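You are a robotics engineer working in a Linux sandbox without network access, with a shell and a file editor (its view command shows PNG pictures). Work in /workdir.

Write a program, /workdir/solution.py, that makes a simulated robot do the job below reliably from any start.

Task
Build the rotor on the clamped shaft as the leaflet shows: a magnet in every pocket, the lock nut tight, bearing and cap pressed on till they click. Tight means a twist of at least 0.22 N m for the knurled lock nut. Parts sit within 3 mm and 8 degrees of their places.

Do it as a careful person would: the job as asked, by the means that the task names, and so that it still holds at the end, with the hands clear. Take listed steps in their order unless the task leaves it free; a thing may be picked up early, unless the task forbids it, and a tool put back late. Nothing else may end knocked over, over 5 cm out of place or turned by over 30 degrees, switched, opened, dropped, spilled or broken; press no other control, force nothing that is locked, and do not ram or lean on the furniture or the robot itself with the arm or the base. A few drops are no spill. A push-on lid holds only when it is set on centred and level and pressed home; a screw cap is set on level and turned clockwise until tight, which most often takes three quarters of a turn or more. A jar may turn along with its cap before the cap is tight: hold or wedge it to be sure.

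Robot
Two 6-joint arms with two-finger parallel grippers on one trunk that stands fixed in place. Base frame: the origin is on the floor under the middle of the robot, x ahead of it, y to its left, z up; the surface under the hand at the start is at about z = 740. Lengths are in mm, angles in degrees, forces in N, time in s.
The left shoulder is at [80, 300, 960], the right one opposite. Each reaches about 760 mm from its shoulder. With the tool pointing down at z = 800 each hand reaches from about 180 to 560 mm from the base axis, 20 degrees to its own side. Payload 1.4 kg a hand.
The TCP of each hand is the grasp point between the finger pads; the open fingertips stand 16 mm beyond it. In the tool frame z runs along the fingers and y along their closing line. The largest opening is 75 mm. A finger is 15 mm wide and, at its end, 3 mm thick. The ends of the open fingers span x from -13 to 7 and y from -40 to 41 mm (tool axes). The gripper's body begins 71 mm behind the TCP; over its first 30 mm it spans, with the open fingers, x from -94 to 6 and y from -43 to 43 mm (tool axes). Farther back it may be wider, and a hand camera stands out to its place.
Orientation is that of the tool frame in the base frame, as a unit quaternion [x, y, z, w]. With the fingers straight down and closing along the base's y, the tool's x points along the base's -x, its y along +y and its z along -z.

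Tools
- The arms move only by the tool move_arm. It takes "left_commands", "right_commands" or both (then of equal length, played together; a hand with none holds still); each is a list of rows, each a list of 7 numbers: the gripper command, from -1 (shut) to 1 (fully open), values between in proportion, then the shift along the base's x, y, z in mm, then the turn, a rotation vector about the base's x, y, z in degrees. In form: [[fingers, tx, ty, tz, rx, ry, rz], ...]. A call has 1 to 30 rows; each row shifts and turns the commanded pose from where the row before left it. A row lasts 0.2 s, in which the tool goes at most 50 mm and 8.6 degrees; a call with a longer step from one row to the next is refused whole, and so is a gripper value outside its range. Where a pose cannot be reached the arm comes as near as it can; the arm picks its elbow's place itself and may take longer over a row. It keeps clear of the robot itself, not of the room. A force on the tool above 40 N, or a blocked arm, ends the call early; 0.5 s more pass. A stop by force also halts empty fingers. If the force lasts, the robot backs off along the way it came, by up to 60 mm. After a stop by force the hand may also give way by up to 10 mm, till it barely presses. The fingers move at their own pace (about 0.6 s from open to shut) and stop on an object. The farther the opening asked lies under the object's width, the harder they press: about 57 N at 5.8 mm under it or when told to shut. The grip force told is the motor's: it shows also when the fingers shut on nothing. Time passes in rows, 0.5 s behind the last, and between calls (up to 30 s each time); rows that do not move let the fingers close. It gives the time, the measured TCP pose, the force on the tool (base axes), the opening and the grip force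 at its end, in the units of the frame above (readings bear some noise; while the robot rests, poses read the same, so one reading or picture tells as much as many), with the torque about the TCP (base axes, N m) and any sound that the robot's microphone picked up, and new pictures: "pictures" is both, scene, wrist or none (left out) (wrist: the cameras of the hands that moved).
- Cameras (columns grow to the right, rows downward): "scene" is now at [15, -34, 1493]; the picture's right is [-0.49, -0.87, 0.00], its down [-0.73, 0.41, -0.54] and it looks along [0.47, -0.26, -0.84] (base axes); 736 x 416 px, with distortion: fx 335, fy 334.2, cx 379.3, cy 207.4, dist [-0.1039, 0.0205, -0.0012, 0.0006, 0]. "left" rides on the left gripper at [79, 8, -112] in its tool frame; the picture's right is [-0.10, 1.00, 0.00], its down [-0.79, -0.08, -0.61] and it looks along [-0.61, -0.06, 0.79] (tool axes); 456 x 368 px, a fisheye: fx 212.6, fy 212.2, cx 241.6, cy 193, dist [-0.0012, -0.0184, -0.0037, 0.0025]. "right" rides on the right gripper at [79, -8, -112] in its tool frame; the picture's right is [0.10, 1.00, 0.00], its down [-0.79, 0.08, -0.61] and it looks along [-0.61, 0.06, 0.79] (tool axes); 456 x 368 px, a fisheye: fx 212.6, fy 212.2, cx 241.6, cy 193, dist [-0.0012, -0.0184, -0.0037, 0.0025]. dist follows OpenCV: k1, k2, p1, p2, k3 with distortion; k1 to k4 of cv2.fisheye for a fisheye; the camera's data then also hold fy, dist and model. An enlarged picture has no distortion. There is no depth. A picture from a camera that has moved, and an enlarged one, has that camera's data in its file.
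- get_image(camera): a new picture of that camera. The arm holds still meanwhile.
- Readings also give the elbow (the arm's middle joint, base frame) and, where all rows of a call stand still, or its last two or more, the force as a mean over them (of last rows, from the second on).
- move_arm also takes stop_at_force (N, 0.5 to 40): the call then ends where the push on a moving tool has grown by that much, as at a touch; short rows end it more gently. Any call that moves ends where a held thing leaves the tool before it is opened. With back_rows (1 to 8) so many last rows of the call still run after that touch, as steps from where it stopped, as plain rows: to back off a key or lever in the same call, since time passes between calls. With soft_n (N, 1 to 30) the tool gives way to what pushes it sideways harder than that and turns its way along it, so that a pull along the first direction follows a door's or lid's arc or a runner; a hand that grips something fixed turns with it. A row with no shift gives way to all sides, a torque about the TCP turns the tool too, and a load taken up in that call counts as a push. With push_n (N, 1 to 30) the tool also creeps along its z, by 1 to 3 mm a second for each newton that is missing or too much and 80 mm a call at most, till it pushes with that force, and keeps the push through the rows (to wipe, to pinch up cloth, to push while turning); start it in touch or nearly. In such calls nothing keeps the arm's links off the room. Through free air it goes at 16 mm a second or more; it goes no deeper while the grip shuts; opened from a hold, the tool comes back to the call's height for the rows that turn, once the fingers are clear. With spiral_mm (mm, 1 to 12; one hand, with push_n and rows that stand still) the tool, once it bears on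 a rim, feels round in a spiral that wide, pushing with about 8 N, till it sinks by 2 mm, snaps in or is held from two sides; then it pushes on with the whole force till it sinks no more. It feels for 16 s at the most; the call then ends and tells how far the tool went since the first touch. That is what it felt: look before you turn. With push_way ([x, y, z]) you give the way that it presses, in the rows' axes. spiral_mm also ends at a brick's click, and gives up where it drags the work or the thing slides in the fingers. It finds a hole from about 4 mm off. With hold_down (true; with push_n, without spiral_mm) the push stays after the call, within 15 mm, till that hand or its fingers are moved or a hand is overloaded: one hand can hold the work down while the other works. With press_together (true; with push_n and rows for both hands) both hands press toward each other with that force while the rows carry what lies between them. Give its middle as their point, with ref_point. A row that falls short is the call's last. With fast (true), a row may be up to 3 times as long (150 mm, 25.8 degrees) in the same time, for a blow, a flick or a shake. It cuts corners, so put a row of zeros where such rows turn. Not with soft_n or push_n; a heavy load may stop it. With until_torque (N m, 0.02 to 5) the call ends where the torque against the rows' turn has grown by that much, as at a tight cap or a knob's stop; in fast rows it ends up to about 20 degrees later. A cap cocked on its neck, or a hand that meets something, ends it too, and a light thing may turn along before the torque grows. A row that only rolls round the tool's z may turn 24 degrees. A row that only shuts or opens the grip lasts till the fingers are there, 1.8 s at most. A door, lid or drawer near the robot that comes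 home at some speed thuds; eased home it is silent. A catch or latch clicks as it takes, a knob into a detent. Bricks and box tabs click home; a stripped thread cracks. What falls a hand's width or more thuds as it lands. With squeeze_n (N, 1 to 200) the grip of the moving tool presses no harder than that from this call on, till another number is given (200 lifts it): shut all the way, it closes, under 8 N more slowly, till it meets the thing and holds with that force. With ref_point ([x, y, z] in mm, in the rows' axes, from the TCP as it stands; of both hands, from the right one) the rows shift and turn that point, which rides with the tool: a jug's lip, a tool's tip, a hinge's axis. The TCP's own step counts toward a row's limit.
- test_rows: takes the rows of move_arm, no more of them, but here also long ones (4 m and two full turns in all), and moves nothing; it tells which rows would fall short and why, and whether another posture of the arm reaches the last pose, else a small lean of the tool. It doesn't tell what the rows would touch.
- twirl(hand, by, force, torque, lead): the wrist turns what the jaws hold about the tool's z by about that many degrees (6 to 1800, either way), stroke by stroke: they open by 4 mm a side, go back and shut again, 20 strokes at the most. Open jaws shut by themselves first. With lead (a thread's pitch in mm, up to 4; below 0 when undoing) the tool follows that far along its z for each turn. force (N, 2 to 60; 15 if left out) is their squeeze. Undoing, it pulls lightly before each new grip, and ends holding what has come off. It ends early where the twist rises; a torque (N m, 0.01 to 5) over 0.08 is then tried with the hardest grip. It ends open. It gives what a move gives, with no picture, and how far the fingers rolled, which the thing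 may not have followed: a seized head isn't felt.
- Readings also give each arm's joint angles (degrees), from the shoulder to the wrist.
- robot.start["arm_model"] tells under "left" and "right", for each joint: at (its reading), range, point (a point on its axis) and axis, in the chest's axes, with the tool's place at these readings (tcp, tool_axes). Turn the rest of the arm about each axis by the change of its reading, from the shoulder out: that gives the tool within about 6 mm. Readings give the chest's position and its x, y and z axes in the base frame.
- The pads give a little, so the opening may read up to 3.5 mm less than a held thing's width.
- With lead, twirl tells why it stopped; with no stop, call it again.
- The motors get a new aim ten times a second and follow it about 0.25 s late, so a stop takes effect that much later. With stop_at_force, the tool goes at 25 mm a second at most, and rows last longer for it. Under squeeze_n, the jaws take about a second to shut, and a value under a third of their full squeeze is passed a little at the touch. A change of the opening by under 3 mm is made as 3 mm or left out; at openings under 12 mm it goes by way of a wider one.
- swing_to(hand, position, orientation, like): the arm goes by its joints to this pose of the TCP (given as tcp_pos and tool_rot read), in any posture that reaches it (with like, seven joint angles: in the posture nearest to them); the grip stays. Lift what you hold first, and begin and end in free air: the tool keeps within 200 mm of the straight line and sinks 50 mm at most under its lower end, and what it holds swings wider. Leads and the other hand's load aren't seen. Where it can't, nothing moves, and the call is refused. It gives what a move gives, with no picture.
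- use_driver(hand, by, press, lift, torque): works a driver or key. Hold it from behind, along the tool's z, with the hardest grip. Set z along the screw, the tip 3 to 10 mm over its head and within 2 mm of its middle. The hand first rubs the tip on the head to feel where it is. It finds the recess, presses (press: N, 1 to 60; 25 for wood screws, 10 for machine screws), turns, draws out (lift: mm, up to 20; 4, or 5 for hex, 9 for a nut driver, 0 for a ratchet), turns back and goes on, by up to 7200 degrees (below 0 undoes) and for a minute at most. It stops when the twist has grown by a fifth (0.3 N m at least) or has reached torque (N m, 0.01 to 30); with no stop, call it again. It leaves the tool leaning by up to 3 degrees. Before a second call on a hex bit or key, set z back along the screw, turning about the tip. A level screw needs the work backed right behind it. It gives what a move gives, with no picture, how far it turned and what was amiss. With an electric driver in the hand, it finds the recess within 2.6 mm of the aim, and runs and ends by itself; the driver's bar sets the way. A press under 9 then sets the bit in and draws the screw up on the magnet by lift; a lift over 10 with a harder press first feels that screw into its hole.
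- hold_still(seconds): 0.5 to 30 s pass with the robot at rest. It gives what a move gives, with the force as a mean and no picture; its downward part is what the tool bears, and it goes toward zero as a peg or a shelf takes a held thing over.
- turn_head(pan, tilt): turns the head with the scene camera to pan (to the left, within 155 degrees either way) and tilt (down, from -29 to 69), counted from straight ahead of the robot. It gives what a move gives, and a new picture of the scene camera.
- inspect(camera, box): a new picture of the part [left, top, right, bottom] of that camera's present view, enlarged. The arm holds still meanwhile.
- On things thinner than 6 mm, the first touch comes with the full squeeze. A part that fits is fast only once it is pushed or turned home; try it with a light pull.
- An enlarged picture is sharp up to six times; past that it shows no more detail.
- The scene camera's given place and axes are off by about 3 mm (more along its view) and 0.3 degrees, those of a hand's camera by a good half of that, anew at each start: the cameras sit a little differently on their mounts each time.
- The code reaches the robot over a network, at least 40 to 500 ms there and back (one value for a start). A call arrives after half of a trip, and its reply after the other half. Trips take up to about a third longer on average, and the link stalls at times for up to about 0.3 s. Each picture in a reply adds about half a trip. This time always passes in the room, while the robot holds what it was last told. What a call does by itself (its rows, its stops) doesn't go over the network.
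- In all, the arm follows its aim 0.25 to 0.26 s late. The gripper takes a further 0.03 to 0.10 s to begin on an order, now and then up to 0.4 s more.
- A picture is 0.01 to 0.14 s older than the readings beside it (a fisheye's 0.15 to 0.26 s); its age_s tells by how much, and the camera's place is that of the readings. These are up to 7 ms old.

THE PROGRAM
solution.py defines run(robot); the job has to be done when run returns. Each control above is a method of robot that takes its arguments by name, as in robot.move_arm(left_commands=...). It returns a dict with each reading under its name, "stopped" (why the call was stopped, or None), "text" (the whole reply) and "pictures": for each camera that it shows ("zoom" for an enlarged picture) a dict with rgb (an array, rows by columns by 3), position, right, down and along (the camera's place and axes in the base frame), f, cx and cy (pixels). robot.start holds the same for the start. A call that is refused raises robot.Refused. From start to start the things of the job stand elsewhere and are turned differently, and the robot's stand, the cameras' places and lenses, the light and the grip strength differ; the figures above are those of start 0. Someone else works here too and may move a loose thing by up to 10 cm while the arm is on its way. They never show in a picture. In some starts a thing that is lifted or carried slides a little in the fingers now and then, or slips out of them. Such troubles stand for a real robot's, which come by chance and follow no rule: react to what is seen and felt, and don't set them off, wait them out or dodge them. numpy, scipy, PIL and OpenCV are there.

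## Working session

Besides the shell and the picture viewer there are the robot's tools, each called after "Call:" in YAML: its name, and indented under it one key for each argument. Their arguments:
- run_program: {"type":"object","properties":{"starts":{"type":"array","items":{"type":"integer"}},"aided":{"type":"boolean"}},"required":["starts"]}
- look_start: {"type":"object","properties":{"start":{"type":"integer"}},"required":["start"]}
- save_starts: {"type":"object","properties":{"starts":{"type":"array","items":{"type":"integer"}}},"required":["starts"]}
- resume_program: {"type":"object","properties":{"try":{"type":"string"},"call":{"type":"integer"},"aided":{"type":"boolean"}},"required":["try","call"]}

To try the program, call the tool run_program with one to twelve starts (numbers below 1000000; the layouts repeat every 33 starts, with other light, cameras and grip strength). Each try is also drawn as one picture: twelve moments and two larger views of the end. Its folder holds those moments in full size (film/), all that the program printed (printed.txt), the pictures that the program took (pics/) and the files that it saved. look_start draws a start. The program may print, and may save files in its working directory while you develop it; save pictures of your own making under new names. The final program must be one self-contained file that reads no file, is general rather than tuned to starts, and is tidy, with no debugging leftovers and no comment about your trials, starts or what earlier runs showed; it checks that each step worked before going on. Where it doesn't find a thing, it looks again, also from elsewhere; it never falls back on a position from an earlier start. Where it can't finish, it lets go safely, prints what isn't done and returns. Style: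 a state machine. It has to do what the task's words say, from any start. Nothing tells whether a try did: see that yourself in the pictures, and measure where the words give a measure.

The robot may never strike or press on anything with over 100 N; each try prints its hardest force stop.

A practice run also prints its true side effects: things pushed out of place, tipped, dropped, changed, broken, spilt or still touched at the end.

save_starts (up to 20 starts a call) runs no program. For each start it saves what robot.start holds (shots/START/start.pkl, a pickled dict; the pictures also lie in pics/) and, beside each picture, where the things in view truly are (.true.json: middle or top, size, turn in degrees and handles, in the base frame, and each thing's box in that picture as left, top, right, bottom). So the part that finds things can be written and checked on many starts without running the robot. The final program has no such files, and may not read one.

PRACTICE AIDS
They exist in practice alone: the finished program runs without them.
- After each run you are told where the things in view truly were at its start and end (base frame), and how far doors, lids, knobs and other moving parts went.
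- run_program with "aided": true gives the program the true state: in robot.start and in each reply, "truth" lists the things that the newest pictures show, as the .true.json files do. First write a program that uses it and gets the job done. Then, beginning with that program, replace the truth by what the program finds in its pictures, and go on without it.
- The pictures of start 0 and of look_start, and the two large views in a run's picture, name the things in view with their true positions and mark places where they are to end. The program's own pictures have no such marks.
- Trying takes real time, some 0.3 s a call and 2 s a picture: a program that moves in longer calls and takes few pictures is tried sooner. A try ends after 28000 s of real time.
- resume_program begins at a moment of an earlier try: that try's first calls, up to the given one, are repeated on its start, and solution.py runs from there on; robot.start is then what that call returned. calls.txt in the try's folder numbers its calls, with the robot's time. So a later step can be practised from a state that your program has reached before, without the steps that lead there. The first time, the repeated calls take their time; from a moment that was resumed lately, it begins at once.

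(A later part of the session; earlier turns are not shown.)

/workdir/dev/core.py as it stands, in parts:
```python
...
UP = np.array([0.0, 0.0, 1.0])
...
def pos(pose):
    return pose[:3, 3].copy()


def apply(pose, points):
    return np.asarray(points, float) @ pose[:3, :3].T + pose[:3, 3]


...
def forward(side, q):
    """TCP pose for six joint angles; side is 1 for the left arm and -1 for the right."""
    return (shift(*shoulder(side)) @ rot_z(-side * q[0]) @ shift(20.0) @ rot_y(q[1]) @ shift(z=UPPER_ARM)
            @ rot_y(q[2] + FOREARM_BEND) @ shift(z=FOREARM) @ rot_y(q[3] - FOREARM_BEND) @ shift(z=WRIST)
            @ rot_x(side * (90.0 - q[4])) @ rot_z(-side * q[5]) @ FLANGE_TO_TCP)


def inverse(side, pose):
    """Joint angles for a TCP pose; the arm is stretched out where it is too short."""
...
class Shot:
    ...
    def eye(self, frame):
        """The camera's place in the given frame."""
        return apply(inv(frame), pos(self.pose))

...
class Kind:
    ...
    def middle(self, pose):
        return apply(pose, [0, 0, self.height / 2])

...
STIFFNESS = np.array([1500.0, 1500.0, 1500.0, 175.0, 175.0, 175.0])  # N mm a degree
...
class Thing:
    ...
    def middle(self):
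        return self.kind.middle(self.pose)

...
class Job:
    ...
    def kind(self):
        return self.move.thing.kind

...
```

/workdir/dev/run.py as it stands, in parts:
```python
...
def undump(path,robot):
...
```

```bash
cd /workdir; cat src/p7_job.py
```

```text
# ------------------------------------------------------------------- the job

TIGHT = 0.6
PATIENCE = 9
NUT_LEANS = (25, 15, 35, 5, 45)
# Where a magnet's leading corner is aimed in its pocket, how far the magnet is still tipped, and the force on it.
PUSHES = [(1.5, 6.5, 1, (0.5, 0.5, -2.5)), (2.5, 9, 1, (1.5, 1, -3)), (2.5, 9, 1, (2, 2.5, -3)),
          (2.5, 9, 0.5, (1, 2.5, -3)), (2.5, 9, 0, (0, 1.5, -3.5)), (2.5, 9, 0, (0, 0, -4)),
          (2.5, 9, 0, (-2, -2, -3)), (2.5, 9, 0, (2, -2, -3)), (2.5, 9, 0, (-2, 2.5, -3)), (2.5, 9, 0, (0, 0, -4))]


class Job:
    """A state machine: each state is a method that returns the next state, or None at the end."""

    def __init__(self, robot):
        self.robot = robot
        self.arms = [Arm(robot, 1), Arm(robot, -1)]
        self.head = Head(robot)
        self.todo = leaflet_order()
        self.bench = self.tray = self.arm = self.move = self.held = self.base = self.top = None
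        self.resume = self.lost_at = self.trouble = None
        self.leads, self.maybes, self.doubted = [], [], []
        self.ready = self.arranged = self.looked_behind = False
        self.strokes = self.setbacks = 0

    def step(self, state):
        """Runs a state. After a setback the robot recovers, unless too many have come in a row."""
        try:
            return state()
        except Exception as trouble:
            note("SETBACK", trouble if isinstance(trouble, Setback) else "CRASH " + __import__("traceback").format_exc()[-700:])
            self.setbacks, self.trouble = self.setbacks + 1, str(trouble)
            if state == self.give_up:
                return None
            return self.recover if self.setbacks <= PATIENCE else self.give_up

    @property
    def kind(self):
        return self.move.thing.kind

    @property
    def plate(self):
        return self.bench.plate

    # ---- moving between places

    def come_over(self, arm, tool):
        """Brings the hand to a pose by way of the free air over it."""
        if self.arm is not arm:
            self.clear_view()
        self.arm = arm
        column = arm.column(tool)[::-1]
        arm.move(*arm.route(arm.pose(), column[0]), *column, tool, speed=200.0, rest=1)

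    def withdraw(self):
        self.arm.move(*[pose for pose in self.arm.column(self.arm.pose()) if pose is not None], speed=120.0)

    def rise(self, height):
        """Brings the fingertips up to a height over the bench, in steps that the hand must be seen to follow."""
        arm = self.arm
        for step in (12, 25, 100):
            step = min(step, TABLE + height - apply(arm.pose(), [0, 0, 16])[2])
            if step > 2:
                before = arm.pose()[2, 3]
                arm.lift(step, speed=max(30.0, 1.5 * step))
                if arm.pose()[2, 3] < before + step - 12:
                    arm.relax()
                    raise Setback("the %s hand is caught" % arm.name)

    def clear_view(self):
        if self.arm is not None:
            self.arm.sag[:] = 0
            self.arm.travel(self.arm.parking())
        self.arm = None

    def part_pose(self):
        """Where the held part is."""
        return self.arm.pose() @ self.held

    def tool_for(self, pose):
        return pose @ inv(self.held)

    def holding(self):
        return self.held is not None and self.arm.holds(self.kind.width(inv(self.held)))

    # ---- states: finding things

    def start(self):
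        """Finds the shaft and the parts, and lets each arm learn its errors from the shaft's plate."""
        for arm in self.arms:
            arm.swing(arm.parking())
        self.head.aim()
        for pan in (-8, 8, 0):
            self.head.survey()
            plate = self.head.find_plate()
            note("plate", plate.share)
            if plate.share > 0.45:
                break
            self.head.aim(pan)
        else:
            raise Setback("the shaft is not to be seen")
        self.bench = Bench(self.head, plate.pose)
        self.first_stock()
        fit_arms = []
        for arm in self.arms:
            self.arm = arm
            fit_arms += [arm] * arm.calibrate(self.plate)
            self.clear_view()
        if not fit_arms:
            raise Setback("the hand cameras do not see the shaft's plate")
        self.arms, self.ready = fit_arms, True
        return self.hunt

    def lacking(self):
        """The kinds of which fewer parts are known than are still needed."""
        kinds = [place.kind for place in self.todo]
        known = [thing.kind for thing in self.bench.things]
        return [kind for kind in dict.fromkeys(kinds) if known.count(kind) < kinds.count(kind)]

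    def vacant(self, point, room):
        return all(np.linalg.norm(thing.middle - point) > room for thing in self.bench.things)

    def forget(self, thing):
        """Strikes a thing off the stock. Whatever shows in its place later has to be examined."""
        self.bench.things.remove(thing)
        self.doubted.append(thing.middle)

    def first_stock(self):
        bench = self.bench
        for kind in (CORE, DISC, BEARING, CAP, NUT):
            for score, pose in self.head.scan(kind, 5):
                apart = np.hypot(*(pos(pose) - pos(self.plate))[:2])
                if kind in self.lacking() and apart > 45 and self.vacant(pos(pose), 32):
                    match = find_part(self.head.close_up(pos(pose), kind.radius + 25), kind, pose, 6, rise=0.5)
                    note("stock", kind.name, score, match.share, match.pose)
                    if match.share + score > 1.0:
                        bench.things.append(Thing(kind, match.pose))
        bench.pegs = [[*thing.middle[:2], 14, TABLE + 22] for thing in bench.things if thing.kind is DISC]
        bench.things += [Thing(MAGNET, None, shift(*slot) @ shift(z=MAGNET.rest)) for slot in TRAY_SLOTS]
        self.sight_tray()

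    def sight_tray(self):
        """Finds the tray, and with it the magnets that stand in its slots."""
        self.tray = self.head.find_tray(self.tray)
        self.bench.set_tray(self.tray)
        for thing in self.bench.things:
            if thing.slot is not None:
                thing.pose = self.tray @ thing.slot
        note("tray", self.tray)

    def take_stock(self):
        """Looks the bench over again, and forgets the things that are not where they were."""
        self.head.survey()
        note("overview", shot=self.head.view)
        bench, eye = self.bench, pos(self.head.view.pose)
        bench.things = [thing for thing in bench.things if thing.slot is not None
                        or not bench.unhidden(eye, thing.kind.corners(thing.pose), bench.stack)
                        or self.head.still_sees(thing.kind, thing.pose)]
        if any(place.kind is MAGNET for place in self.todo):
            self.sight_tray()
        return self.hunt

    def hunt(self):
        """Lists where lost parts may be: wherever the head sees something like them, and on the rotor."""
        self.leads, self.maybes, self.looked_behind = [], [], False
        for kind in self.lacking():
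            points = patches(self.head.view, kind, self.bench.hulls(), self.head.beyond)
            if kind is not MAGNET:
                likely = [kind.middle(pose) for score, pose in self.head.scan(kind, 4) if score > 0.4]
                likely = [point for point in likely if self.vacant(point, 25)]
                points = likely + [point for point in points if all(np.linalg.norm(point - at) > 25 for at in likely)]
            points += [at for at in self.doubted[::-1] if at[0] < TRUNK_HIDES][:2]
            self.leads += [(kind, [point], 16) for point in points]
        if self.lost_at is not None and self.kind in self.lacking():
            first = np.hypot(*(self.lost_at - pos(self.plate))[:2]) < 45
            self.leads = self.rotor_leads() + self.leads if first else self.leads + self.rotor_leads()
        note("leads", [(kind.name, points[0].round().tolist()) for kind, points, _ in self.leads])
        return self.follow_lead

    def rotor_leads(self):
        if self.kind is not MAGNET:
            heights = np.arange(self.todo[0].stack, TIP + 4, 12) + self.kind.height / 2
            return [(self.kind, [apply(self.plate, [0, 0, height]) for height in heights], 10)]
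        points = [apply(self.plate @ rot_z(way), [19, 0, self.bench.stack + 7]) for way in range(0, 360, 72)]
        return [(MAGNET, [point], 15) for point in sorted(points, key=lambda at: np.linalg.norm(at - self.lost_at))]

    def follow_lead(self):
        """Looks at the next likely place from two sides with a hand camera."""
        self.leads = [lead for lead in self.leads if lead[0] in self.lacking()]
        if not self.leads:
            return self.look_behind if self.lacking() and not self.looked_behind else self.end_hunt
        kind, points, reach = self.leads.pop(0)
        reach += 2 * min(self.setbacks, 5)
        shots = self.look_from_two_sides(points, kind.radius + reach + 8)
        matches = [match for point in points if shots for match in find_fallen(shots, kind, point, reach)]
        matches += self.in_channel(shots, points[0]) if shots and kind is MAGNET else []
        matches = [match for match in matches if self.may_lie(kind, match.pose)]
        match = max(matches, key=lambda match: match.share, default=Match(None, 0.0))
        for shot in shots: note("lead%d" % shots.index(shot), kind.name, match.share, match.pose, shot=shot, match=match if matches else None, edges=fallen_edges(kind, shot.eye(match.pose)) if matches else None)
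        if match.share < 0.45:
            return self.follow_lead
        pose = kind.squared(match.pose, 6 if kind is MAGNET else 3)
        thing = Thing(kind, turned_to_mark(shots[-1], pose) if kind is CORE else pose)
        merit = match.share - 0.05 * sum(np.linalg.norm(thing.middle - at) < 10 for at in self.doubted)
        if merit > 0.66:
            return self.admit(thing)
        self.maybes.append((merit, thing))
        return self.follow_lead

    def look_from_two_sides(self, points, radius, distances=(100, 140, 180)):
        lookouts, shots = self.bench.lookouts(self.arms, np.mean(points, 0), distances, 7 * self.setbacks % 20), []
        for view in lookouts[1] if lookouts else ():
            self.come_over(lookouts[0], view)
            shots.append(self.arm.look([point + radius * way for point in points for way in (*np.eye(3), *-np.eye(3))]))
            self.withdraw()
        return shots

    def in_channel(self, shots, point):
        """A list with the match of a magnet that stands in a channel of the tray near this point, if there is one."""
        x, y, _ = apply(inv(self.tray), point)
        if abs(x) > 80 or abs(y) > 100:
            return []
        guess = self.tray @ shift(55 * round(x / 55), y, MAGNET.rest)
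        worse, better = sorted((find_part(shot, MAGNET, guess, 16) for shot in shots), key=lambda match: match.share)
        note("channel", worse.share, better.share, inv(guess) @ worse.pose, inv(guess) @ better.pose)
        agree = np.hypot(*(pos(worse.pose) - pos(better.pose))[:2]) < 5
        return [Match(better.pose, (worse.share + better.share) / 2 + 0.1)] if agree and better.share > 0.7 else []

    def may_lie(self, kind, pose):
        """Whether a part in this pose would be neither a known thing nor sunk in the bench or the rotor."""
        middle, top = kind.middle(pose), self.bench.stack if kind is MAGNET else self.todo[0].stack
        x, y, _ = apply(inv(self.plate), middle)
        floor = top if np.hypot(x, y) < 24 else 9 * (abs(x) < 45 and abs(y) < 55)
        return (middle[2] > TABLE + floor - 2 and kind.corners(pose)[:, 2].min() > TABLE + min(floor, 9) - 9
                and self.vacant(middle, max(6.0, kind.height / 3)))

    def admit(self, thing):
        """Takes a part that was found into the stock, unless it has dropped into its place by itself."""
        place, off = self.todo[0], pos(inv(self.plate) @ thing.pose)
        if thing.kind is place.kind and thing.kind in (DISC, CORE) and np.hypot(*off[:2]) < 5:
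            if place.stack > SHOULDER - 8 and off[2] < SHOULDER + 5:
                self.base = self.plate
                return self.centre_disc
            if abs(off[2] - place.stack) < 4:
                self.complete(place)
                return self.follow_lead
        self.bench.things.append(thing)
        return self.follow_lead

    def look_behind(self):
        """Looks with a hand camera at what the rotor hides from the head."""
        self.looked_behind = True
        away = unit((pos(self.plate) - pos(self.head.view.pose)) * [1, 1, 0])
        point = [*(pos(self.plate) + 55 * away)[:2], TABLE + 8]
        for shot in self.look_from_two_sides([np.array(point)], 75, (180, 210)):
            note("behind", shot=shot)
            for kind in self.lacking():
                for patch in patches(shot, kind, self.bench.hulls()):
                    if np.linalg.norm(patch - point) < 85 and all(
                            lead[0] is not kind or np.linalg.norm(lead[1][0] - patch) > 15 for lead in self.leads):
                        self.leads.append((kind, [patch], 16))
        return self.follow_lead

    def end_hunt(self):
        """Settles for the best of the doubtful finds, the more readily the more setbacks there have been.

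        A magnet that was lost right over its pocket and lies nowhere else has dropped into the pocket.
        """
        self.maybes.sort(key=lambda maybe: maybe[0])
        while self.maybes:
            merit, thing = self.maybes.pop()
            if merit > 0.54 - 0.03 * self.setbacks and thing.kind in self.lacking() and self.vacant(thing.middle, 6):
                return self.admit(thing)
        if self.lost_at is not None and MAGNET in self.lacking() and self.move.at_pocket:
            off = self.lost_at - pos(self.bench.seat_of(self.move.place))
            if np.hypot(*off[:2]) < 12 and off[2] < 35:
                self.complete(self.move.place)
        self.lost_at = None
        return self.choose

    # ---- states: setbacks

    def recover(self):
        """Frees the hand. It goes on with a part that it still holds; else the bench is looked over again."""
        arm = self.arm
        if arm is not None:
            if self.held is not None and not self.holding():
                self.lost_at, self.held = self.kind.middle(self.part_pose()), None
            arm.relax()
            if self.holding() and self.move.tries < 6:
                self.move.tries += 1
                if self.move.seated_grip is not None:
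                    self.bench.misses.append(self.bench.seat_of(self.move.place) @ self.move.seated_grip)
                self.rise(TIP + 30)
                return self.carry
            if arm.jaws == 0 and arm.width > 1:
                self.let_go(min(arm.width + 8, 75))
            self.rise(TIP + 12)
            self.withdraw()
        if self.resume is not None:
            return self.resume
        self.clear_view()
< truncated lines 303-498 >
... sight_seated(self, place, sigma, reach=4.0):
        """Fits the part that should be in this place. Gives the match and the place's pose."""
        kind, seat = place.kind, raised(self.base, place.stack)
        shot = self.arm.look_at(apply(seat, [0, 0, kind.height]), kind.radius + 8)
        edges = kind.edges(shot.eye(seat))
        _, pose = search(shot, edges, seat, reach * shot.scale(pos(seat)), 2.0)[0]
        match = refit(shot, kind, pose, sigma, seat, edges)
        note("seated", kind.name, match.share, inv(seat) @ match.pose, shot=shot, edges=edges, match=match)
        return match, seat

    def line_up(self):
        """Hovers the held part over the shaft, and finds the axis at the rotor's top."""
        self.base = self.plate
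        self.come_over(self.arm, self.tool_at(TIP + 14))
        self.arm.steer(self.tool_at(TIP + 12))
        self.measure_held()
        self.sight_plate()
        if self.top is not None:
            match, seat = self.sight_seated(self.top, [2, 2, 0.05, 0.05, 0.05, 1])
            if match.share > 0.3:
                self.base = shift(*(pos(match.pose) - pos(seat))[:2]) @ self.base

    def work_past(self, step):
        """Lowers the held part past a step of the shaft. Where it rests on the step, it is rubbed to and fro."""
        arm = self.arm
        arm.move(self.tool_at(step - 5), speed=15.0)
        way = heading(pos(self.base) - pos(self.part_pose()))
        note("touch", step, inv(self.base) @ self.part_pose(), arm.force)
        for stroke in range(8):
            along = rot_z(way + 205 * stroke)[:3, 0]
            for reach in (6, 9, 12, 15):
                if step - 2.5 <= self.height() < step - 1.6:
                    arm.move(self.tool_at(step - 8), speed=15.0)
                if self.height() < step - 2.5:
                    return
                arm.move(self.tool_at(step - 4.5, reach * along[:2], reach * (-1) ** stroke / 2), speed=20.0)
                note("rub", stroke, reach, inv(self.base) @ self.part_pose(), arm.force)
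                if (pos(self.part_pose()) - pos(self.base)) @ along > 2.5:
                    break
        raise Setback("the %s does not go onto the shaft" % self.kind.name)

    def slide_on(self):
        """Lowers a disc or a core over the shaft, as far as the hand can follow it."""
        arm, kind, seat = self.arm, self.kind, self.move.place.stack
        self.line_up()
        arm.descend(self.tool_at(0), (TIP + 6, 130, 118, 110))
        note("over", inv(self.base) @ self.part_pose())
        if seat > SHOULDER - 8:
            arm.move(self.tool_at(seat - 2), speed=15.0)
            self.resume = self.centre_disc
            self.let_go(kind.opening)
            return self.centre_disc
        self.work_past(SHOULDER)
        lowest = TIP - 74 / -self.tool_at(0)[2, 2] - kind.grip - 7.5
        arm.move(self.tool_at(SHOULDER - 10), self.tool_at(lowest - 3 if lowest > seat + 3 else seat - 8), speed=25.0)
        note("low", inv(self.base) @ self.part_pose())
        self.resume = self.check_seat
        self.let_go(kind.opening)
        return self.check_seat

    def sweep(self, arm, kind, height, leans):
        """The widest run of facings, falling, in which the arm can hold a part on the shaft: a function and the run."""
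        best = None
        for lean in leans:
            def tool(facing, sink=0.0, lean=lean):
                return upright(pos(self.base) + (height - sink) * UP) @ grip_pose(kind, facing, lean)

            facings = arm.radial(pos(self.base)) + np.arange(90, -91, -5)
            free = "".join("-+"[min(arm.margin(raised(tool(facing), h)) for h in (0, 25)) > 3] for facing in facings)
            run = max(free.split("-"), key=len)
            spare = max(0, len(run) - 25) // 2
            run = facings[free.index(run) + spare:][:min(len(run), 25)]
            if best is None or len(run) > len(best[1]):
                best = tool, run
        if len(best[1]) < 5:
            raise Setback("the hand cannot turn about the shaft")
        return best

    def centre_disc(self):
        """Closes the jaws round the top disc and the core under it, which draws the disc off the shaft's shoulder."""
        arm, facing, self.resume = self.arm, yaw_of(self.arm.pose()) + 180, self.check_seat
        self.rise(SHOULDER + 25)
        tool, facings = self.sweep(arm, DISC, self.move.place.stack - 3.5, (15, 25, 35, 45))
        tool = tool(max(facings[1:-1], key=lambda other: abs(np.sin(np.radians(other - facing)))))
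        arm.set_jaws(72)
        self.come_over(arm, raised(tool, HOVER))
        arm.descend(tool, (22, 8, 0))
        arm.set_jaws(0)
        note("squeeze", arm.width)
        self.let_go(72)
        return self.check_seat

    def check_seat(self):
        """Looks whether the part has come to lie in its place."""
        place = self.move.place
        self.rise(np.clip(self.arm.pose()[2, 3] - TABLE + 14, 122, TIP + 40))
        self.sight_plate()
        match, seat = self.sight_seated(place, [0.5, 0.5, 4, 1, 1, 2], 7.0)
        if place.kind in (DISC, CORE) and (match.share < 0.45 or abs(match.pose[2, 3] - seat[2, 3]) > 3.2):
            self.resume, self.lost_at = None, pos(seat)
            raise Setback("the %s does not lie in its place" % place.kind.name)
        return self.place_done

    def sight_pocket(self):
        """The pose of the pocket that is being filled as the working arm sees it, and how much of its rim shows."""
        place = self.move.place
        guess = self.plate @ shift(z=place.stack - CORE.height)
        shot = self.arm.look_at(apply(guess, [0, 0, CORE.height]), 36)
        edges = core_edges(None)
        _, pose = search(shot, edges, guess, 7 * shot.scale(pos(guess)), 2.0)[0]
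        match = max((fit(shot, edges, pose @ rot_z(turn), [3, 3, 1.5, 0.5, 0.5, 3], (8, 5, 3, 2, 2), guess)
                     for turn in (0, -5, 5)), key=lambda match: match.share)
        note("core", match.share, inv(guess) @ match.pose, shot=shot, edges=edges, match=match)
        pocket = match.pose @ rot_z(60 * place.pocket) @ shift(POCKET_RADIUS, 0, CORE.height)
        if match.share < 0.4:
            return self.bench.seat_of(place), 0.0
        return pocket, np.split(match.hits, 6)[place.pocket].mean()

    def insert_magnet(self):
        arm, place = self.arm, self.move.place
        self.move.at_pocket = True
        over = self.tool_for(raised(self.bench.seat_of(place), 18))
        entries = [entry for cost, entry in self.bench.entries(arm, place, inv(self.held)) if np.isfinite(cost)]
        self.come_over(arm, raised(over, 4))
        for entry in (entries * 2)[:2]:
            arm.steer(over)
            self.measure_held()
            pocket, _ = self.sight_pocket()
            if self.feel_into(pocket, entry):
                self.release_magnet(pocket)
                return self.check_pocket
            arm.move(self.tool_for(raised(pocket, 4)), self.tool_for(raised(pocket, 15)), speed=30.0)
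        raise Setback("the magnet does not go into its pocket")

    def release_magnet(self, pocket):
        """Opens the jaws a little. A finger on the shaft's side is tipped away from it, so that it cannot jam."""
        arm, width = self.arm, MAGNET.width(inv(self.held))
        arm.move(self.tool_for(raised(pocket, -9)), speed=20.0)
        note("in", inv(pocket) @ self.part_pose())
        tipped = turned(arm.pose(), apply(arm.pose(), [0, 0, 12]), 7 * pocket[:3, 1] * (width < 9))
        arm.sag[:], arm.jaws, self.held, self.resume = 0, width + 8, None, self.check_pocket
        arm.move(arm.pose(), tipped, speed=35.0)
        note("open", arm.width, arm.force, arm.reply[arm.name + "_wrist_torque"])
        self.rise(TIP + 12)

    def feel_into(self, pocket, entry):
        """Dips a corner of the magnet into the pocket, draws it into the pocket's corner and rights the magnet."""
        def corner():
            return apply(inv(pocket) @ self.part_pose(), entry.corner) * entry.mirror

        arm, landing = self.arm, self.tool_for(pocket @ entry.pose(LANDING))
        height = next((height for height in (28, 22, 17) if arm.margin(raised(landing, height)) > 0), 13)
        arm.move(raised(landing, height), speed=80.0)
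        arm.descend(landing, (12, 7, 3))
        note("over", corner(), self.move.place.pocket, arm.name, MAGNET.width(inv(self.held)), tilt_of(self.held @ rot_x(180)), entry.mirror[1])
        arm.move(self.tool_for(pocket @ entry.pose(LANDING - 2.5 * UP)), speed=15.0)
        note("push", corner())
        for x, y, tipped, force in PUSHES:
            arm.press(self.tool_for(pocket @ entry.pose((x, y, min(corner()[2], -1)), tipped)),
                      apply(self.held, entry.corner * tipped), pocket[:3, :3] @ (entry.mirror * force))
            note("push", corner(), arm.force @ pocket[:3, :3])
            if tipped == 0 and corner()[2] < -6.5:
                return True
            if np.abs(corner()[:2] - [2.5, 9]).max() > 7:
                break
        return False

    def check_pocket(self):
        """Looks from where the shaft does not hide the pocket. A magnet that stands out hides the pocket's rim."""
        arm, place = self.arm, self.move.place
        seat = self.bench.seat_of(place)
        rim = apply(seat, [[-2.8, y, 1] for y in (-9, 0, 9)])
        for turn in (0, 30, -30, 55, -55, 80, -80):
            view = arm.within_reach(seat @ rot_z(turn) @ inv(seat) @ arm.pose())
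            if view is not None and self.bench.unhidden(pos(view @ arm.mount), rim, place.stack):
                arm.move(view, rest=1)
                break
        pocket, shown = self.sight_pocket()
        note("rim", turn, shown)
        self.move.checks += 1
        if shown < 0.7 and self.move.checks < 3:
            return self.tap_magnet
        if shown < 0.4:
            self.resume, self.lost_at = None, pos(seat)
            raise Setback("the magnet is not home in its pocket")
        return self.place_done

    def tap_magnet(self):
        """Pushes a magnet that has stuck in its pocket down with the shut fingertips."""
        arm, grip = self.arm, self.move.seated_grip
        arm.set_jaws(0)
        arm.travel(raised(self.bench.seat_of(self.move.place) @ grip, TIP - self.move.place.stack))
        tool = raised(self.sight_pocket()[0] @ grip, -MAGNET.grip)
        arm.descend(tool, (40, 30, 22))
        arm.move(raised(tool, -5), speed=15.0)
        self.rise(TIP + 12)
        return self.check_pocket

    def complete(self, place):
        self.todo.remove(place)
        self.setbacks, self.resume, self.lost_at = 0, None, None
        if place.kind is not MAGNET:
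            self.top = place
        if place.kind in (DISC, CORE):
            self.bench.stack = place.stack + place.kind.height

    def place_done(self):
        self.complete(self.move.place)
        self.withdraw()
        return self.choose

    def start_nut(self):
        """Sets the nut on the start of the thread."""
        self.line_up()
        self.arm.descend(self.tool_at(0), (TIP + 6, 139, 135))
        self.work_past(SEAT)
        self.work_past(THREAD)
        self.arm.move(self.tool_at(THREAD - 13), speed=15.0)
        note("nut", inv(self.base) @ self.part_pose(), self.arm.force)
        self.strokes, self.resume = 0, self.regain_nut
        self.let_go(NUT.opening)
        return self.run_down

    def regain_nut(self):
        """Brings the open hand down round the nut on the thread again."""
        tool, facings = self.sweep(self.arm, NUT, self.move.place.stack, NUT_LEANS)
        self.arm.set_jaws(NUT.opening)
        self.come_over(self.arm, raised(tool(facings[0]), HOVER))
        self.arm.descend(tool(facings[0]), (25, 12))
        return self.run_down

    def grip_nut(self):
        """Grips the nut as far back as the hand can turn. Gives the stroke's poses and facings as sweep does."""
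        arm = self.arm
        tool, facings = self.sweep(arm, NUT, self.move.place.stack, NUT_LEANS)
        back = facings[facings > facings[0] - wrap(facings[0] - yaw_of(arm.pose()) - 180) % 360][::-1]
        arm.move(*[tool(facing, -5) for facing in back], tool(facings[0]), speed=100.0)
        arm.steer(tool(facings[0]))
        arm.steer(tool(facings[0]))
        arm.set_jaws(0)
        if not arm.holds(2 * NUT.radius):
            raise Setback("the grip on the nut missed")
        return tool, facings

    def run_down(self):
        """Turns the nut clockwise by one stroke."""
        self.strokes += 1
        if self.strokes > 70:
            raise Setback("the nut does not come tight")
        tool, facings = self.grip_nut()
        reply = self.arm.move(*[tool(facing, 2) for facing in facings[1:]], speed=70.0, until_torque=0.35)
        note("stroke", self.strokes, len(facings), self.arm.pose()[2, 3], reply["stopped"] is not None)
        self.let_go(NUT.opening)
        return self.tighten if reply["stopped"] else self.run_down

    def tighten(self):
        """Turns on in small steps till the twist is well over what is asked, friction and all."""
        arm, twists = self.arm, [0.0]
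        tool, facings = self.grip_nut()
        for facing in np.arange(facings[0], facings[-1], -3.0):
            twists.append(arm.move(tool(facing, 1), speed=30.0, rest=2)[arm.name + "_wrist_torque"][2])
            if np.mean(twists[-2:]) > TIGHT:
                break
        note("twists", np.array(twists))
        self.let_go(NUT.opening)
        if np.mean(twists[-2:]) <= TIGHT:
            return self.run_down
        self.resume = self.check_seat
        return self.check_seat

    def press_on(self):
        """Sets the bearing or the cap on its seat and presses harder and harder till it clicks."""
        arm, seat = self.arm, self.move.place.stack
        step = SEAT if self.kind is BEARING else TIP
        self.line_up()
        arm.descend(self.tool_at(0), (TIP + 8, step + 4, step + 2))
        self.work_past(step)
        clicked = False
        for force in range(4, 37, 4):
            clicked = "heard" in arm.press(self.tool_at(seat), pos(self.held), -force * UP, rest=1)
            note("press", force, inv(self.base) @ self.part_pose(), arm.force, arm.reply.get("heard"))
            if clicked or arm.force[2] > 32:
                break
        arm.move(self.tool_at(seat - 2), speed=60.0)
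        note("eased", inv(self.base) @ self.part_pose(), arm.force)
        if not clicked:
            raise Setback("the %s did not click" % self.kind.name)
        self.resume = self.check_seat
        self.let_go(self.kind.opening)
        return self.check_seat

    def finish(self):
        self.clear_view()


def run(robot):
    job = Job(robot)
    state = job.start
    while state is not None:
        state = job.step(state)
    if job.todo:
        print("Not done: %s (%s)" % (", ".join(place.kind.name for place in job.todo), job.trouble))
    else:
        print("The rotor is built.")


def note(*items, **things):
    pass
```

```bash
cd /workdir; sed -n 300,500p src/p7_job.py
```

```text
        if self.resume is not None:
            return self.resume
        self.clear_view()
        return self.take_stock if self.ready else self.start

    def give_up(self):
        """Sets down what the hand holds and takes the hand out of the way."""
        if self.arm is not None:
            self.arm.relax()
            if self.holding():
                self.rise(TIP + 30)
                self.set_down(self.move.thing.pose)
            self.let_go(min(self.arm.width + 8, 75))
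            self.rise(TIP + 12)
            self.withdraw()
        return self.finish

    # ---- states: choosing and picking

    def planner(self, kind):
        return Planner(self.bench, self.arms, kind)

    def due(self):
        """The places that may be filled next."""
        return [place for place in self.todo if (place.kind, place.stack) == (self.todo[0].kind, self.todo[0].stack)]

    def choose(self):
        """Picks the next move. Parts that need a stop on the bench get it early, while the rotor is still low."""
        if not self.todo:
            return self.finish
        moves = [Rescue(self.bench, self.arms, thing).move() for thing in self.bench.things if thing.fallen]
        moves = [move for move in moves if np.isfinite(move.cost)]
        if not moves and not self.arranged:
            moves = [move for kind in (CORE, NUT, BEARING, CAP, DISC)
                     for move in self.planner(kind).moves(self.todo) if move.relay and np.isfinite(move.cost)]
            self.arranged = not moves
        moves = moves or [move for move in self.planner(self.todo[0].kind).moves(self.todo, self.due())
                          if np.isfinite(move.cost)]
        if not moves:
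            for thing in [thing for thing in self.bench.things if thing.fallen]:
                self.forget(thing)
            raise Setback("no %s is to be seen and reached" % self.todo[0].kind.name)
        self.move = move = min(moves, key=lambda move: move.cost)
        note("plan", self.kind.name, move.cost, move.arm.name, move.grip, move.thing.pose, move.place and move.place.pocket, move.relay)
        return self.approach

    def sight_thing(self, thing, reach, rise, least):
        """Corrects a thing's pose by the hand camera. Under the least share of its edges, it is taken to be gone."""
        kind = thing.kind
        shot = self.arm.look_at(thing.middle, kind.radius + reach + 2)
        if thing.fallen:
            _, pose = slide_fallen(shot, kind, thing.pose, reach - 6)
            match = refit_fallen(shot, kind, pose, [1.5, 1.5, 1.5, 1, 1, 1])
            match.pose = shift(*kind.middle(match.pose) - thing.middle) @ thing.pose
        else:
            match = find_part(shot, kind, thing.pose, reach, rise)
        note("see", kind.name, match.share, inv(thing.pose) @ match.pose, shot=shot, edges=(fallen_edges(kind, shot.eye(match.pose)) if thing.fallen else kind.edges(shot.eye(match.pose))), match=match)
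        if match.share < least:
            self.forget(thing)
            raise Setback("the %s is not where it was" % kind.name)
        if match.share > (0.4 if thing.fallen else 0.55):
            thing.pose = match.pose

    def approach(self):
        """Brings the open hand over the thing, and looks whether it is still there."""
        arm, thing, grip, kind = self.move.arm, self.move.thing, self.move.grip, self.kind
        opening = kind.width(grip) + RESCUE_PLAY if thing.fallen else kind.opening
        if arm.jaws != opening:
            arm.set_jaws(opening)
        arm.sag[:] = 0
        self.bench.misses.append(thing.pose @ grip)
        self.come_over(arm, self.bench.viewpoint(arm, thing, grip))
        self.sight_thing(thing, 18 + 2 * self.setbacks, 3.0, 0.35 if thing.fallen else 0.55)
        return self.pick

    def pick(self):
        """Grips the thing and lifts it. For a fallen one the fingertips feel down to what it lies on."""
        arm, thing, grip, kind = self.move.arm, self.move.thing, self.move.grip, self.kind
        if thing.fallen:
            self.withdraw()
            self.come_over(arm, raised(thing.pose @ grip, HOVER))
            arm.descend(thing.pose @ grip, (HOVER, 26, 16, 9, 5))
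            arm.move(raised(thing.pose @ grip, -4), speed=15.0)
        else:
            if kind is MAGNET:
                arm.move(arm.within_reach(raised(thing.pose @ grip, 75)))
            arm.descend(thing.pose @ grip, (HOVER, 26, 14))
            self.sight_thing(thing, 5, 1.5, 0.25)
            arm.descend(thing.pose @ grip, (6, 0))
        held = inv(arm.pose()) @ thing.pose
        arm.set_jaws(0)
        note("grip", arm.width, shift(*pos(arm.pose()) - pos(thing.pose @ grip)), arm.force)
        self.forget(thing)
        if not arm.holds(kind.width(grip)):
            raise Setback("the grip on the %s missed" % kind.name)
        aside = kind.middle(held)[1]
        self.held = shift(y=np.clip(aside, -1.5, 1.5) - aside) @ held
        arm.lift(30)
        self.withdraw()
        self.bench.misses.pop()
        return self.carry

    def carry(self):
        """Checks the grip that was really got, and settles where the part goes with it."""
        move, kind, bench = self.move, self.kind, self.bench
        if not self.holding():
            raise Setback("the %s is not in the hand" % kind.name)
        if move.thing.fallen:
            return self.put_down
        self.measure_held()
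        if not move.relay and move.tries < (2 if kind is MAGNET else 3):
            options = [(bench.placing_cost(self.arm, place, rot_z(turn) @ inv(self.held))
                        + 4 * (place is not move.place), place, turn)
                       for place in self.due() for turn in range(0, 360, kind.symmetry)]
            cost, place, turn = min(options, key=lambda option: option[0])
            note("carry", cost, place.pocket, turn)
            if np.isfinite(cost):
                move.place, self.held = place, self.held @ rot_z(-turn)
                move.seated_grip = inv(self.held)
                return {MAGNET: self.insert_magnet, NUT: self.start_nut, BEARING: self.press_on,
                        CAP: self.press_on}.get(kind, self.slide_on)
        return self.put_down

    def measure_held(self):
        arm, kind = self.arm, self.kind
        shot = arm.look_at(apply(self.part_pose(), [0, 0, kind.height / 2]), kind.radius + 13)
        guess = shot.tool @ self.held
        edges = magnet_edges(shot.eye(guess), held=True) if kind is MAGNET else kind.edges(shot.eye(guess))
        _, shifted = search(shot, edges, guess, 7 * shot.scale(pos(guess)), 2.5)[0]
        ray = unit(pos(guess) - pos(shot.pose))
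        starts = [guess] + [shift(*farther * ray) @ shifted for farther in (-4, 0, 4)]
        matches = [refit(shot, kind, pose, [3, 3, 3, 2, 2, 2], guess, edges) for pose in starts]
        if kind is not MAGNET and max(match.share for match in matches) < 0.8:
            for angle in (-14, -7, 7, 14):
                tilted = turned(guess, kind.middle(guess), angle * shot.tool[:3, 1])
                _, pose = slide_fallen(shot, kind, tilted, 6)
                matches.append(refit(shot, kind, pose, [3, 3, 3, 3, 3, 2], tilted))
                matches[-1].share -= 0.1
        match = max(matches, key=lambda match: match.share - 0.015 * np.linalg.norm(pos(match.pose) - pos(guess)))
        note("held", match.share, inv(guess) @ match.pose, shot=shot, edges=edges, match=match)
        if not self.holding():
            raise Setback("the %s is not in the hand" % kind.name)
        if match.share > 0.6:
            self.held = inv(shot.tool) @ match.pose

    def let_go(self, opening):
        self.arm.relax()
        self.held = None
        self.arm.set_jaws(opening)

    def set_down(self, pose):
        """Sets the held part down and lifts the hand off it. Gives the part's pose."""
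        arm, tool = self.arm, self.tool_for(pose)
        self.come_over(arm, raised(tool, HOVER))
        arm.descend(tool, (24, 12, 5))
        arm.move(raised(tool, -5), speed=15.0)
        pose = self.part_pose()
        note("down", pose, self.kind.corners(pose)[:, 2].min())
        self.let_go(max(self.kind.opening, arm.width + RESCUE_PLAY))
        arm.lift(30)
        self.withdraw()
        return pose

    def put_down(self):
        """Sets the part on the bench, for the other hand or for another grip."""
        thing, kind, grip = self.move.thing, self.kind, inv(self.held)
        if thing.fallen:
            _, pose = Rescue(self.bench, self.arms, thing).rest_for(self.arm, grip)
        else:
            pose = self.planner(kind).stop_for(self.arm, grip, self.move.place)
        if pose is None:
            raise Setback("there is no room to put the %s down" % kind.name)
        thing.pose = kind.grounded(kind.squared(self.set_down(pose), 40))
        thing.relays, thing.slot = thing.relays + 1, None
        self.bench.things.append(thing)
        if thing.relays > 6:
            raise Setback("no grip takes the %s to its place" % kind.name)
        return self.choose

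    # ---- states: building

    def height(self):
        """The height of the held part's underside over the bench."""
        return self.part_pose()[2, 3] - self.base[2, 3]

    def tool_at(self, height, aside=(0.0, 0.0), turn=0.0):
        """The tool's pose that has the held part on the shaft's axis at this height."""
        return self.tool_for(shift(*aside, height) @ self.base @ rot_z(turn))

    def sight_plate(self):
        """Sets base, the plate's pose as the working arm sees it from where it is."""
        shot = self.arm.look_at(apply(self.plate, [0, 0, 10]), 85)
        edges = plate_edges(None)
        _, pose = search(shot, edges, self.plate, 6 * shot.scale(pos(self.plate)), 1.5)[0]
        match = fit(shot, edges, pose, [3, 3, 2, 0.3, 0.3, 1], (5, 4, 3, 2, 2), self.plate)
        note("plate", match.share, inv(self.plate) @ match.pose, shot=shot, edges=edges, match=match)
        self.base = upright(pos(match.pose), yaw_of(match.pose)) if match.share > 0.35 else self.plate

    def sight_seated(self, place, sigma, reach=4.0):
        """Fits the part that should be in this place. Gives the match and the place's pose."""
        kind, seat = place.kind, raised(self.base, place.stack)
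```

```bash
cd /workdir; cat dev/sol_full.py; grep -n "def undump" -A22 dev/run.py; ls runs/065_start40/st | head -5; sed -n 1,60p src/p3_parts.py
```

```text
import sys; sys.path.insert(0,'/workdir/dev')
from run import *
def run(robot):
    robot,job,state,note=setup(robot)
    try: drive(robot,job,state,note)
    except Exception: print(traceback.format_exc()[-300:])
    print('left',len(job.todo),'setbacks',job.setbacks)
31:def undump(path,robot):
32-    memo={}
33-    class U(pickle.Unpickler):
34-        def persistent_load(s,p):
35-            if p[0]=='robot': return robot
36-            if p[0]=='kind': return getattr(core,p[1])
37-            if p[1] not in memo:
38-                z=np.load(p[1]); memo[p[1]]=z['a'] if 'a' in z else Shot(dict(rgb=z['rgb'],f=z['k'][0],cx=z['k'][1],cy=z['k'][2]),z['pose'])
39-            return memo[p[1]]
40-    job,name=U(open(path,'rb')).load(); return job,getattr(job,name)
41-def fmt(x):
42-    if isinstance(x,np.ndarray) and x.shape==(4,4): return pp(x)
43-    if isinstance(x,(float,np.floating)): return '%.2f'%x
44-    return str(x)
45-def setup(robot,resume=None):
46-    n=int(resume.split('/')[-1]) if resume else 0
47-    robot=Rec2(robot,n); LOG=open('notes.txt','w'); os.makedirs('sh',exist_ok=True)
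48-    def note(*items,shot=None,edges=None,match=None,kind=None):
49-        LOG.write('%d '%robot.n()+' '.join(map(fmt,items))+'\n'); LOG.flush()
50-        if shot is not None:
51-            name='sh/%04d_%s'%(robot.n(),items[0]); im=shot.rgb
52-            if match is not None:
53-                if edges is None: edges=kind.edges(shot.eye(match.pose))
0.pkl
102.pkl
103.pkl
108.pkl
117.pkl
# --------------------------------------------------------------------- parts
# A part's frame has its origin in the middle of its underside and z up.

TABLE = 740.0
POCKET_RADIUS = 22.3
TRAY_SLOTS = np.array([[x, y, 0.0] for x in (-55, 0, 55) for y in (-69, -23, 23, 69)])


def outline(radius, low, high, eye, channel, sign, count=14):
    """The silhouette of an upright cylinder."""
    near = heading(eye)
    top = ring(radius, high, channel, sign, count, (near + 95, near + 265))
    bottom = ring(radius, low, channel, sign, count, (near - 80, near + 80))
    top[:, 8], bottom[:, 8] = 1, -1
    return np.vstack([top, bottom,
                      flanks(radius, low + 1, high - 1, eye, channel, sign, max(1, int((high - low) / 4)))])


def box_outline(half, eye, channel, spacing, grazing=0.0):
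    """The silhouette of a box that stands on its underside. Faces seen at a grazing angle are left out of it."""
    half = np.array(half, float)
    eye = eye - half * UP
    seen = np.sign(eye) * (np.abs(eye) - half > grazing * np.linalg.norm(eye))
    edges = []
    for k, (i, j) in enumerate([(1, 2), (0, 2), (0, 1)]):
        for a, b in [(1, 1), (1, -1), (-1, 1), (-1, -1)]:
            if (seen[i] == a) != (seen[j] == b):
                out = a * np.eye(3)[i] + b * np.eye(3)[j]
                middle, reach = (out + UP) * half, half * np.eye(3)[k]
                edges.append(line(middle - reach, middle + reach, unit(out), channel, 1,
                                  max(6, int(2 * half[k] / spacing)), 0.5 / half[k]))
    return np.vstack(edges)


def collar_edges(eye):
    return outline(23.8, 10, 22, eye, BRIGHT, 1, 10)


def plate_outline(eye):
    return np.vstack([rectangle(49.5, 59.5, 9, GREEN, 1, 8.0), collar_edges(eye)])


def plate_edges(eye):
    sockets = [placed(shift(41 * a, 51 * b), ring(2.1, 13, BRIGHT, 1, 12)) for a in (1, -1) for b in (1, -1)]
    return np.vstack(sockets + [rectangle(48.6, 58.6, 10, BRIGHT, 0, 8.0),
                                placed(shift(39), rectangle(4.5, 31.2, 10, BRIGHT, 0, 6.0))])


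def pocket_edges(index):
    return placed(rot_z(60 * index) @ shift(POCKET_RADIUS), rectangle(2.8, 9.35, 26, BRIGHT, 1))


def core_edges(eye):
    return np.vstack([pocket_edges(k) for k in range(6)])


def disc_edges(eye):
    return np.vstack([outline(28.5, 0.4, 4.6, eye, YELLOW, -1), ring(9.7, 5, ANY, 0, 16)])
```

```bash
cd /workdir; sed -n 1,30p dev/run.py; sed -n 54,90p dev/run.py; cat > dev/t_load.py <<'E'
import sys,glob; sys.path.insert(0,'/workdir/dev')
from run import *
import core
from core import *
class R: pass
rows={}
for d in sorted(glob.glob('/workdir/runs/065_start*')):
    os.chdir(d)
    for l in open('notes.txt'):
        w=l.split()
        if len(w)>2 and w[1]=='==' and w[2] in('carry',):
            p='st/%s.pkl'%w[0]
            if not os.path.exists(p): continue
            try: job,_=undump(p,R())
            except Exception as e: print(e); continue
            arm=job.arm
            if arm is None or job.held is None: continue
            j=inverse(arm.side,arm.reading); c=inverse(arm.side,arm.command)
            pt=job.kind.middle(job.held)
            ends=[apply(forward(arm.side,j+ch),pt) for ch in np.vstack([np.eye(6),-np.eye(6)])]
            t=np.degrees((np.array(ends[:6])-ends[6:])/2@UP)/STIFFNESS
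            rows.setdefault(job.kind.name,[]).append(np.r_[t,c-j,arm.sag,pos(arm.command)[2]-pos(arm.reading)[2]])
for k,v in rows.items():
    v=np.array(v); t,e=v[:,:6],v[:,6:12]
    print(k,len(v),'w per joint',((t*e).sum(0)/(t*t).sum(0)).round(2),'t rms',np.sqrt((t*t).mean(0)).round(2),'mean e',e.mean(0).round(2),'dz',v[:,18].mean().round(1),v[:,18].max().round(1))
E
python dev/t_load.py
```

```text
import sys,os,io,traceback,time; sys.path.insert(0,'/workdir/dev')
import core
from dbg import *
class Rec2(Rec):
    def __init__(s,robot,n=0): super().__init__(robot); s.n0=n; s.f=open('log.txt','w')
    def __getattr__(s,n):
        f=Rec.__getattr__(s,n)
        def g(**kw):
            r=f(**kw); side='left' if 'left_commands' in kw or kw.get('hand')=='left' else 'right'
            if n not in('inspect','get_image','test_rows'):
                o={k:v for k,v in kw.items() if 'commands' not in k and k not in('position','like','orientation')}; R=np.array(kw.get(side+'_commands',[[0]*7]))
                s.f.write('%d t%.0f %s %s n%d g%.2f %s %s p%s F%s T%s w%.1f %s\n'%(s.n(),r['t'],n[:5],side[0],len(R),R[-1,0],R[:,1:].sum(0).round(1).tolist(),o or '',r[side+'_tcp_pos'],r[side+'_contact_force'],r[side+'_wrist_torque'],r[side+'_grip_width'],extra(r) or '')); s.f.flush()
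            return r
        return g
    def n(s): return s.n0+len(s.log)
def dump(job,state,robot):
    class P(pickle.Pickler):
        def persistent_id(s,o):
            if o is robot: return ('robot',)
            if isinstance(o,Kind): return ('kind',[k for k,v in vars(core).items() if v is o][0])
            if isinstance(o,Shot) or isinstance(o,np.ndarray) and o.size>1e5:
                key=BIG.get(id(o))
                if key is None:
                    key=BIG[id(o)]=(os.path.abspath('big%d.npz'%len(BIG)),o)
                    if isinstance(o,Shot): np.savez_compressed(key[0],rgb=o.rgb,k=[o.f,o.cx,o.cy],pose=o.pose)
                    else: np.savez_compressed(key[0],a=o)
                return ('big',key[0])
    os.makedirs('st',exist_ok=True)
    P(open('st/%d.pkl'%robot.n(),'wb')).dump((job,state.__name__))
BIG={}
                im=draw(shot,edges,match.pose,match.hits if match.hits is not None and len(match.hits)==len(edges) else None)
            cv2.imwrite(name+'.jpg',im[...,::-1],[1,90])
            pickle.dump((cv2.imencode('.png',shot.rgb)[1],shot.f,shot.cx,shot.cy,shot.pose,getattr(shot,'tool',None),None if match is None else match.pose,[fmt(i) for i in items]),open(name+'.pk','wb'))
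    core.note=note
    if resume: job,state=undump('/workdir/runs/%s/st/%s.pkl'%tuple(resume.split('/')),robot)
    else: job=core.Job(robot); state=job.start
    return robot,job,state,note
def loadshot(path):
    png,f,cx,cy,pose,tool,P,items=pickle.load(open(path,'rb')); s=Shot(dict(rgb=cv2.imdecode(png,1),f=f,cx=cx,cy=cy),pose); s.tool=tool; return s,P,items
def drive(robot,job,state,note,until=None):
    while state is not None:
        dump(job,state,robot); note('==',state.__name__,len(job.todo))
        if until and until(job,state): break
        state=job.step(state) if hasattr(job,'step') else state()
    robot.save(); return state
core 22 w per joint [ nan 3.93 4.91 2.49 2.16 1.29] t rms [0.   0.3  0.19 0.31 0.09 0.02] mean e [ 0.08 -1.2  -0.95 -0.15  0.    0.11] dz 14.6 26.1
disc 16 w per joint [ nan 0.98 1.28 0.52 1.19 7.98] t rms [0.   0.32 0.2  0.38 0.09 0.01] mean e [-0.04 -0.36 -0.23 -0.13  0.07 -0.04] dz 4.3 11.6
magnet 103 w per joint [  nan  1.5  -0.52  0.38  0.12 -0.99] t rms [0.   0.29 0.19 0.31 0.13 0.02] mean e [ 0.15 -0.38  0.06  0.02  0.02  0.13] dz 2.8 8.8
nut 9 w per joint [  nan  1.2   1.24  0.93 -0.99  3.2 ] t rms [0.   0.31 0.19 0.34 0.07 0.02] mean e [ 0.1  -0.32 -0.28 -0.05 -0.03  0.11] dz 4.5 12.6
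bearing 8 w per joint [  nan  0.93 -0.69  0.47 -1.16 -3.45] t rms [0.   0.27 0.19 0.31 0.05 0.01] mean e [-0.04 -0.28  0.02  0.18 -0.04  0.15] dz 1.3 4.8
cap 9 w per joint [  nan  1.36 -2.07  0.67 -0.82 11.59] t rms [0.   0.32 0.21 0.52 0.11 0.01] mean e [-0.05 -0.4   0.31 -0.27  0.06  0.08] dz 1.8 6.3/workdir/dev/t_load.py:25: RuntimeWarning: invalid value encountered in divide
  print(k,len(v),'w per joint',((t*e).sum(0)/(t*t).sum(0)).round(2),'t rms',np.sqrt((t*t).mean(0)).round(2),'mean e',e.mean(0).round(2),'dz',v[:,18].mean().round(1),v[:,18].max().round(1))
```

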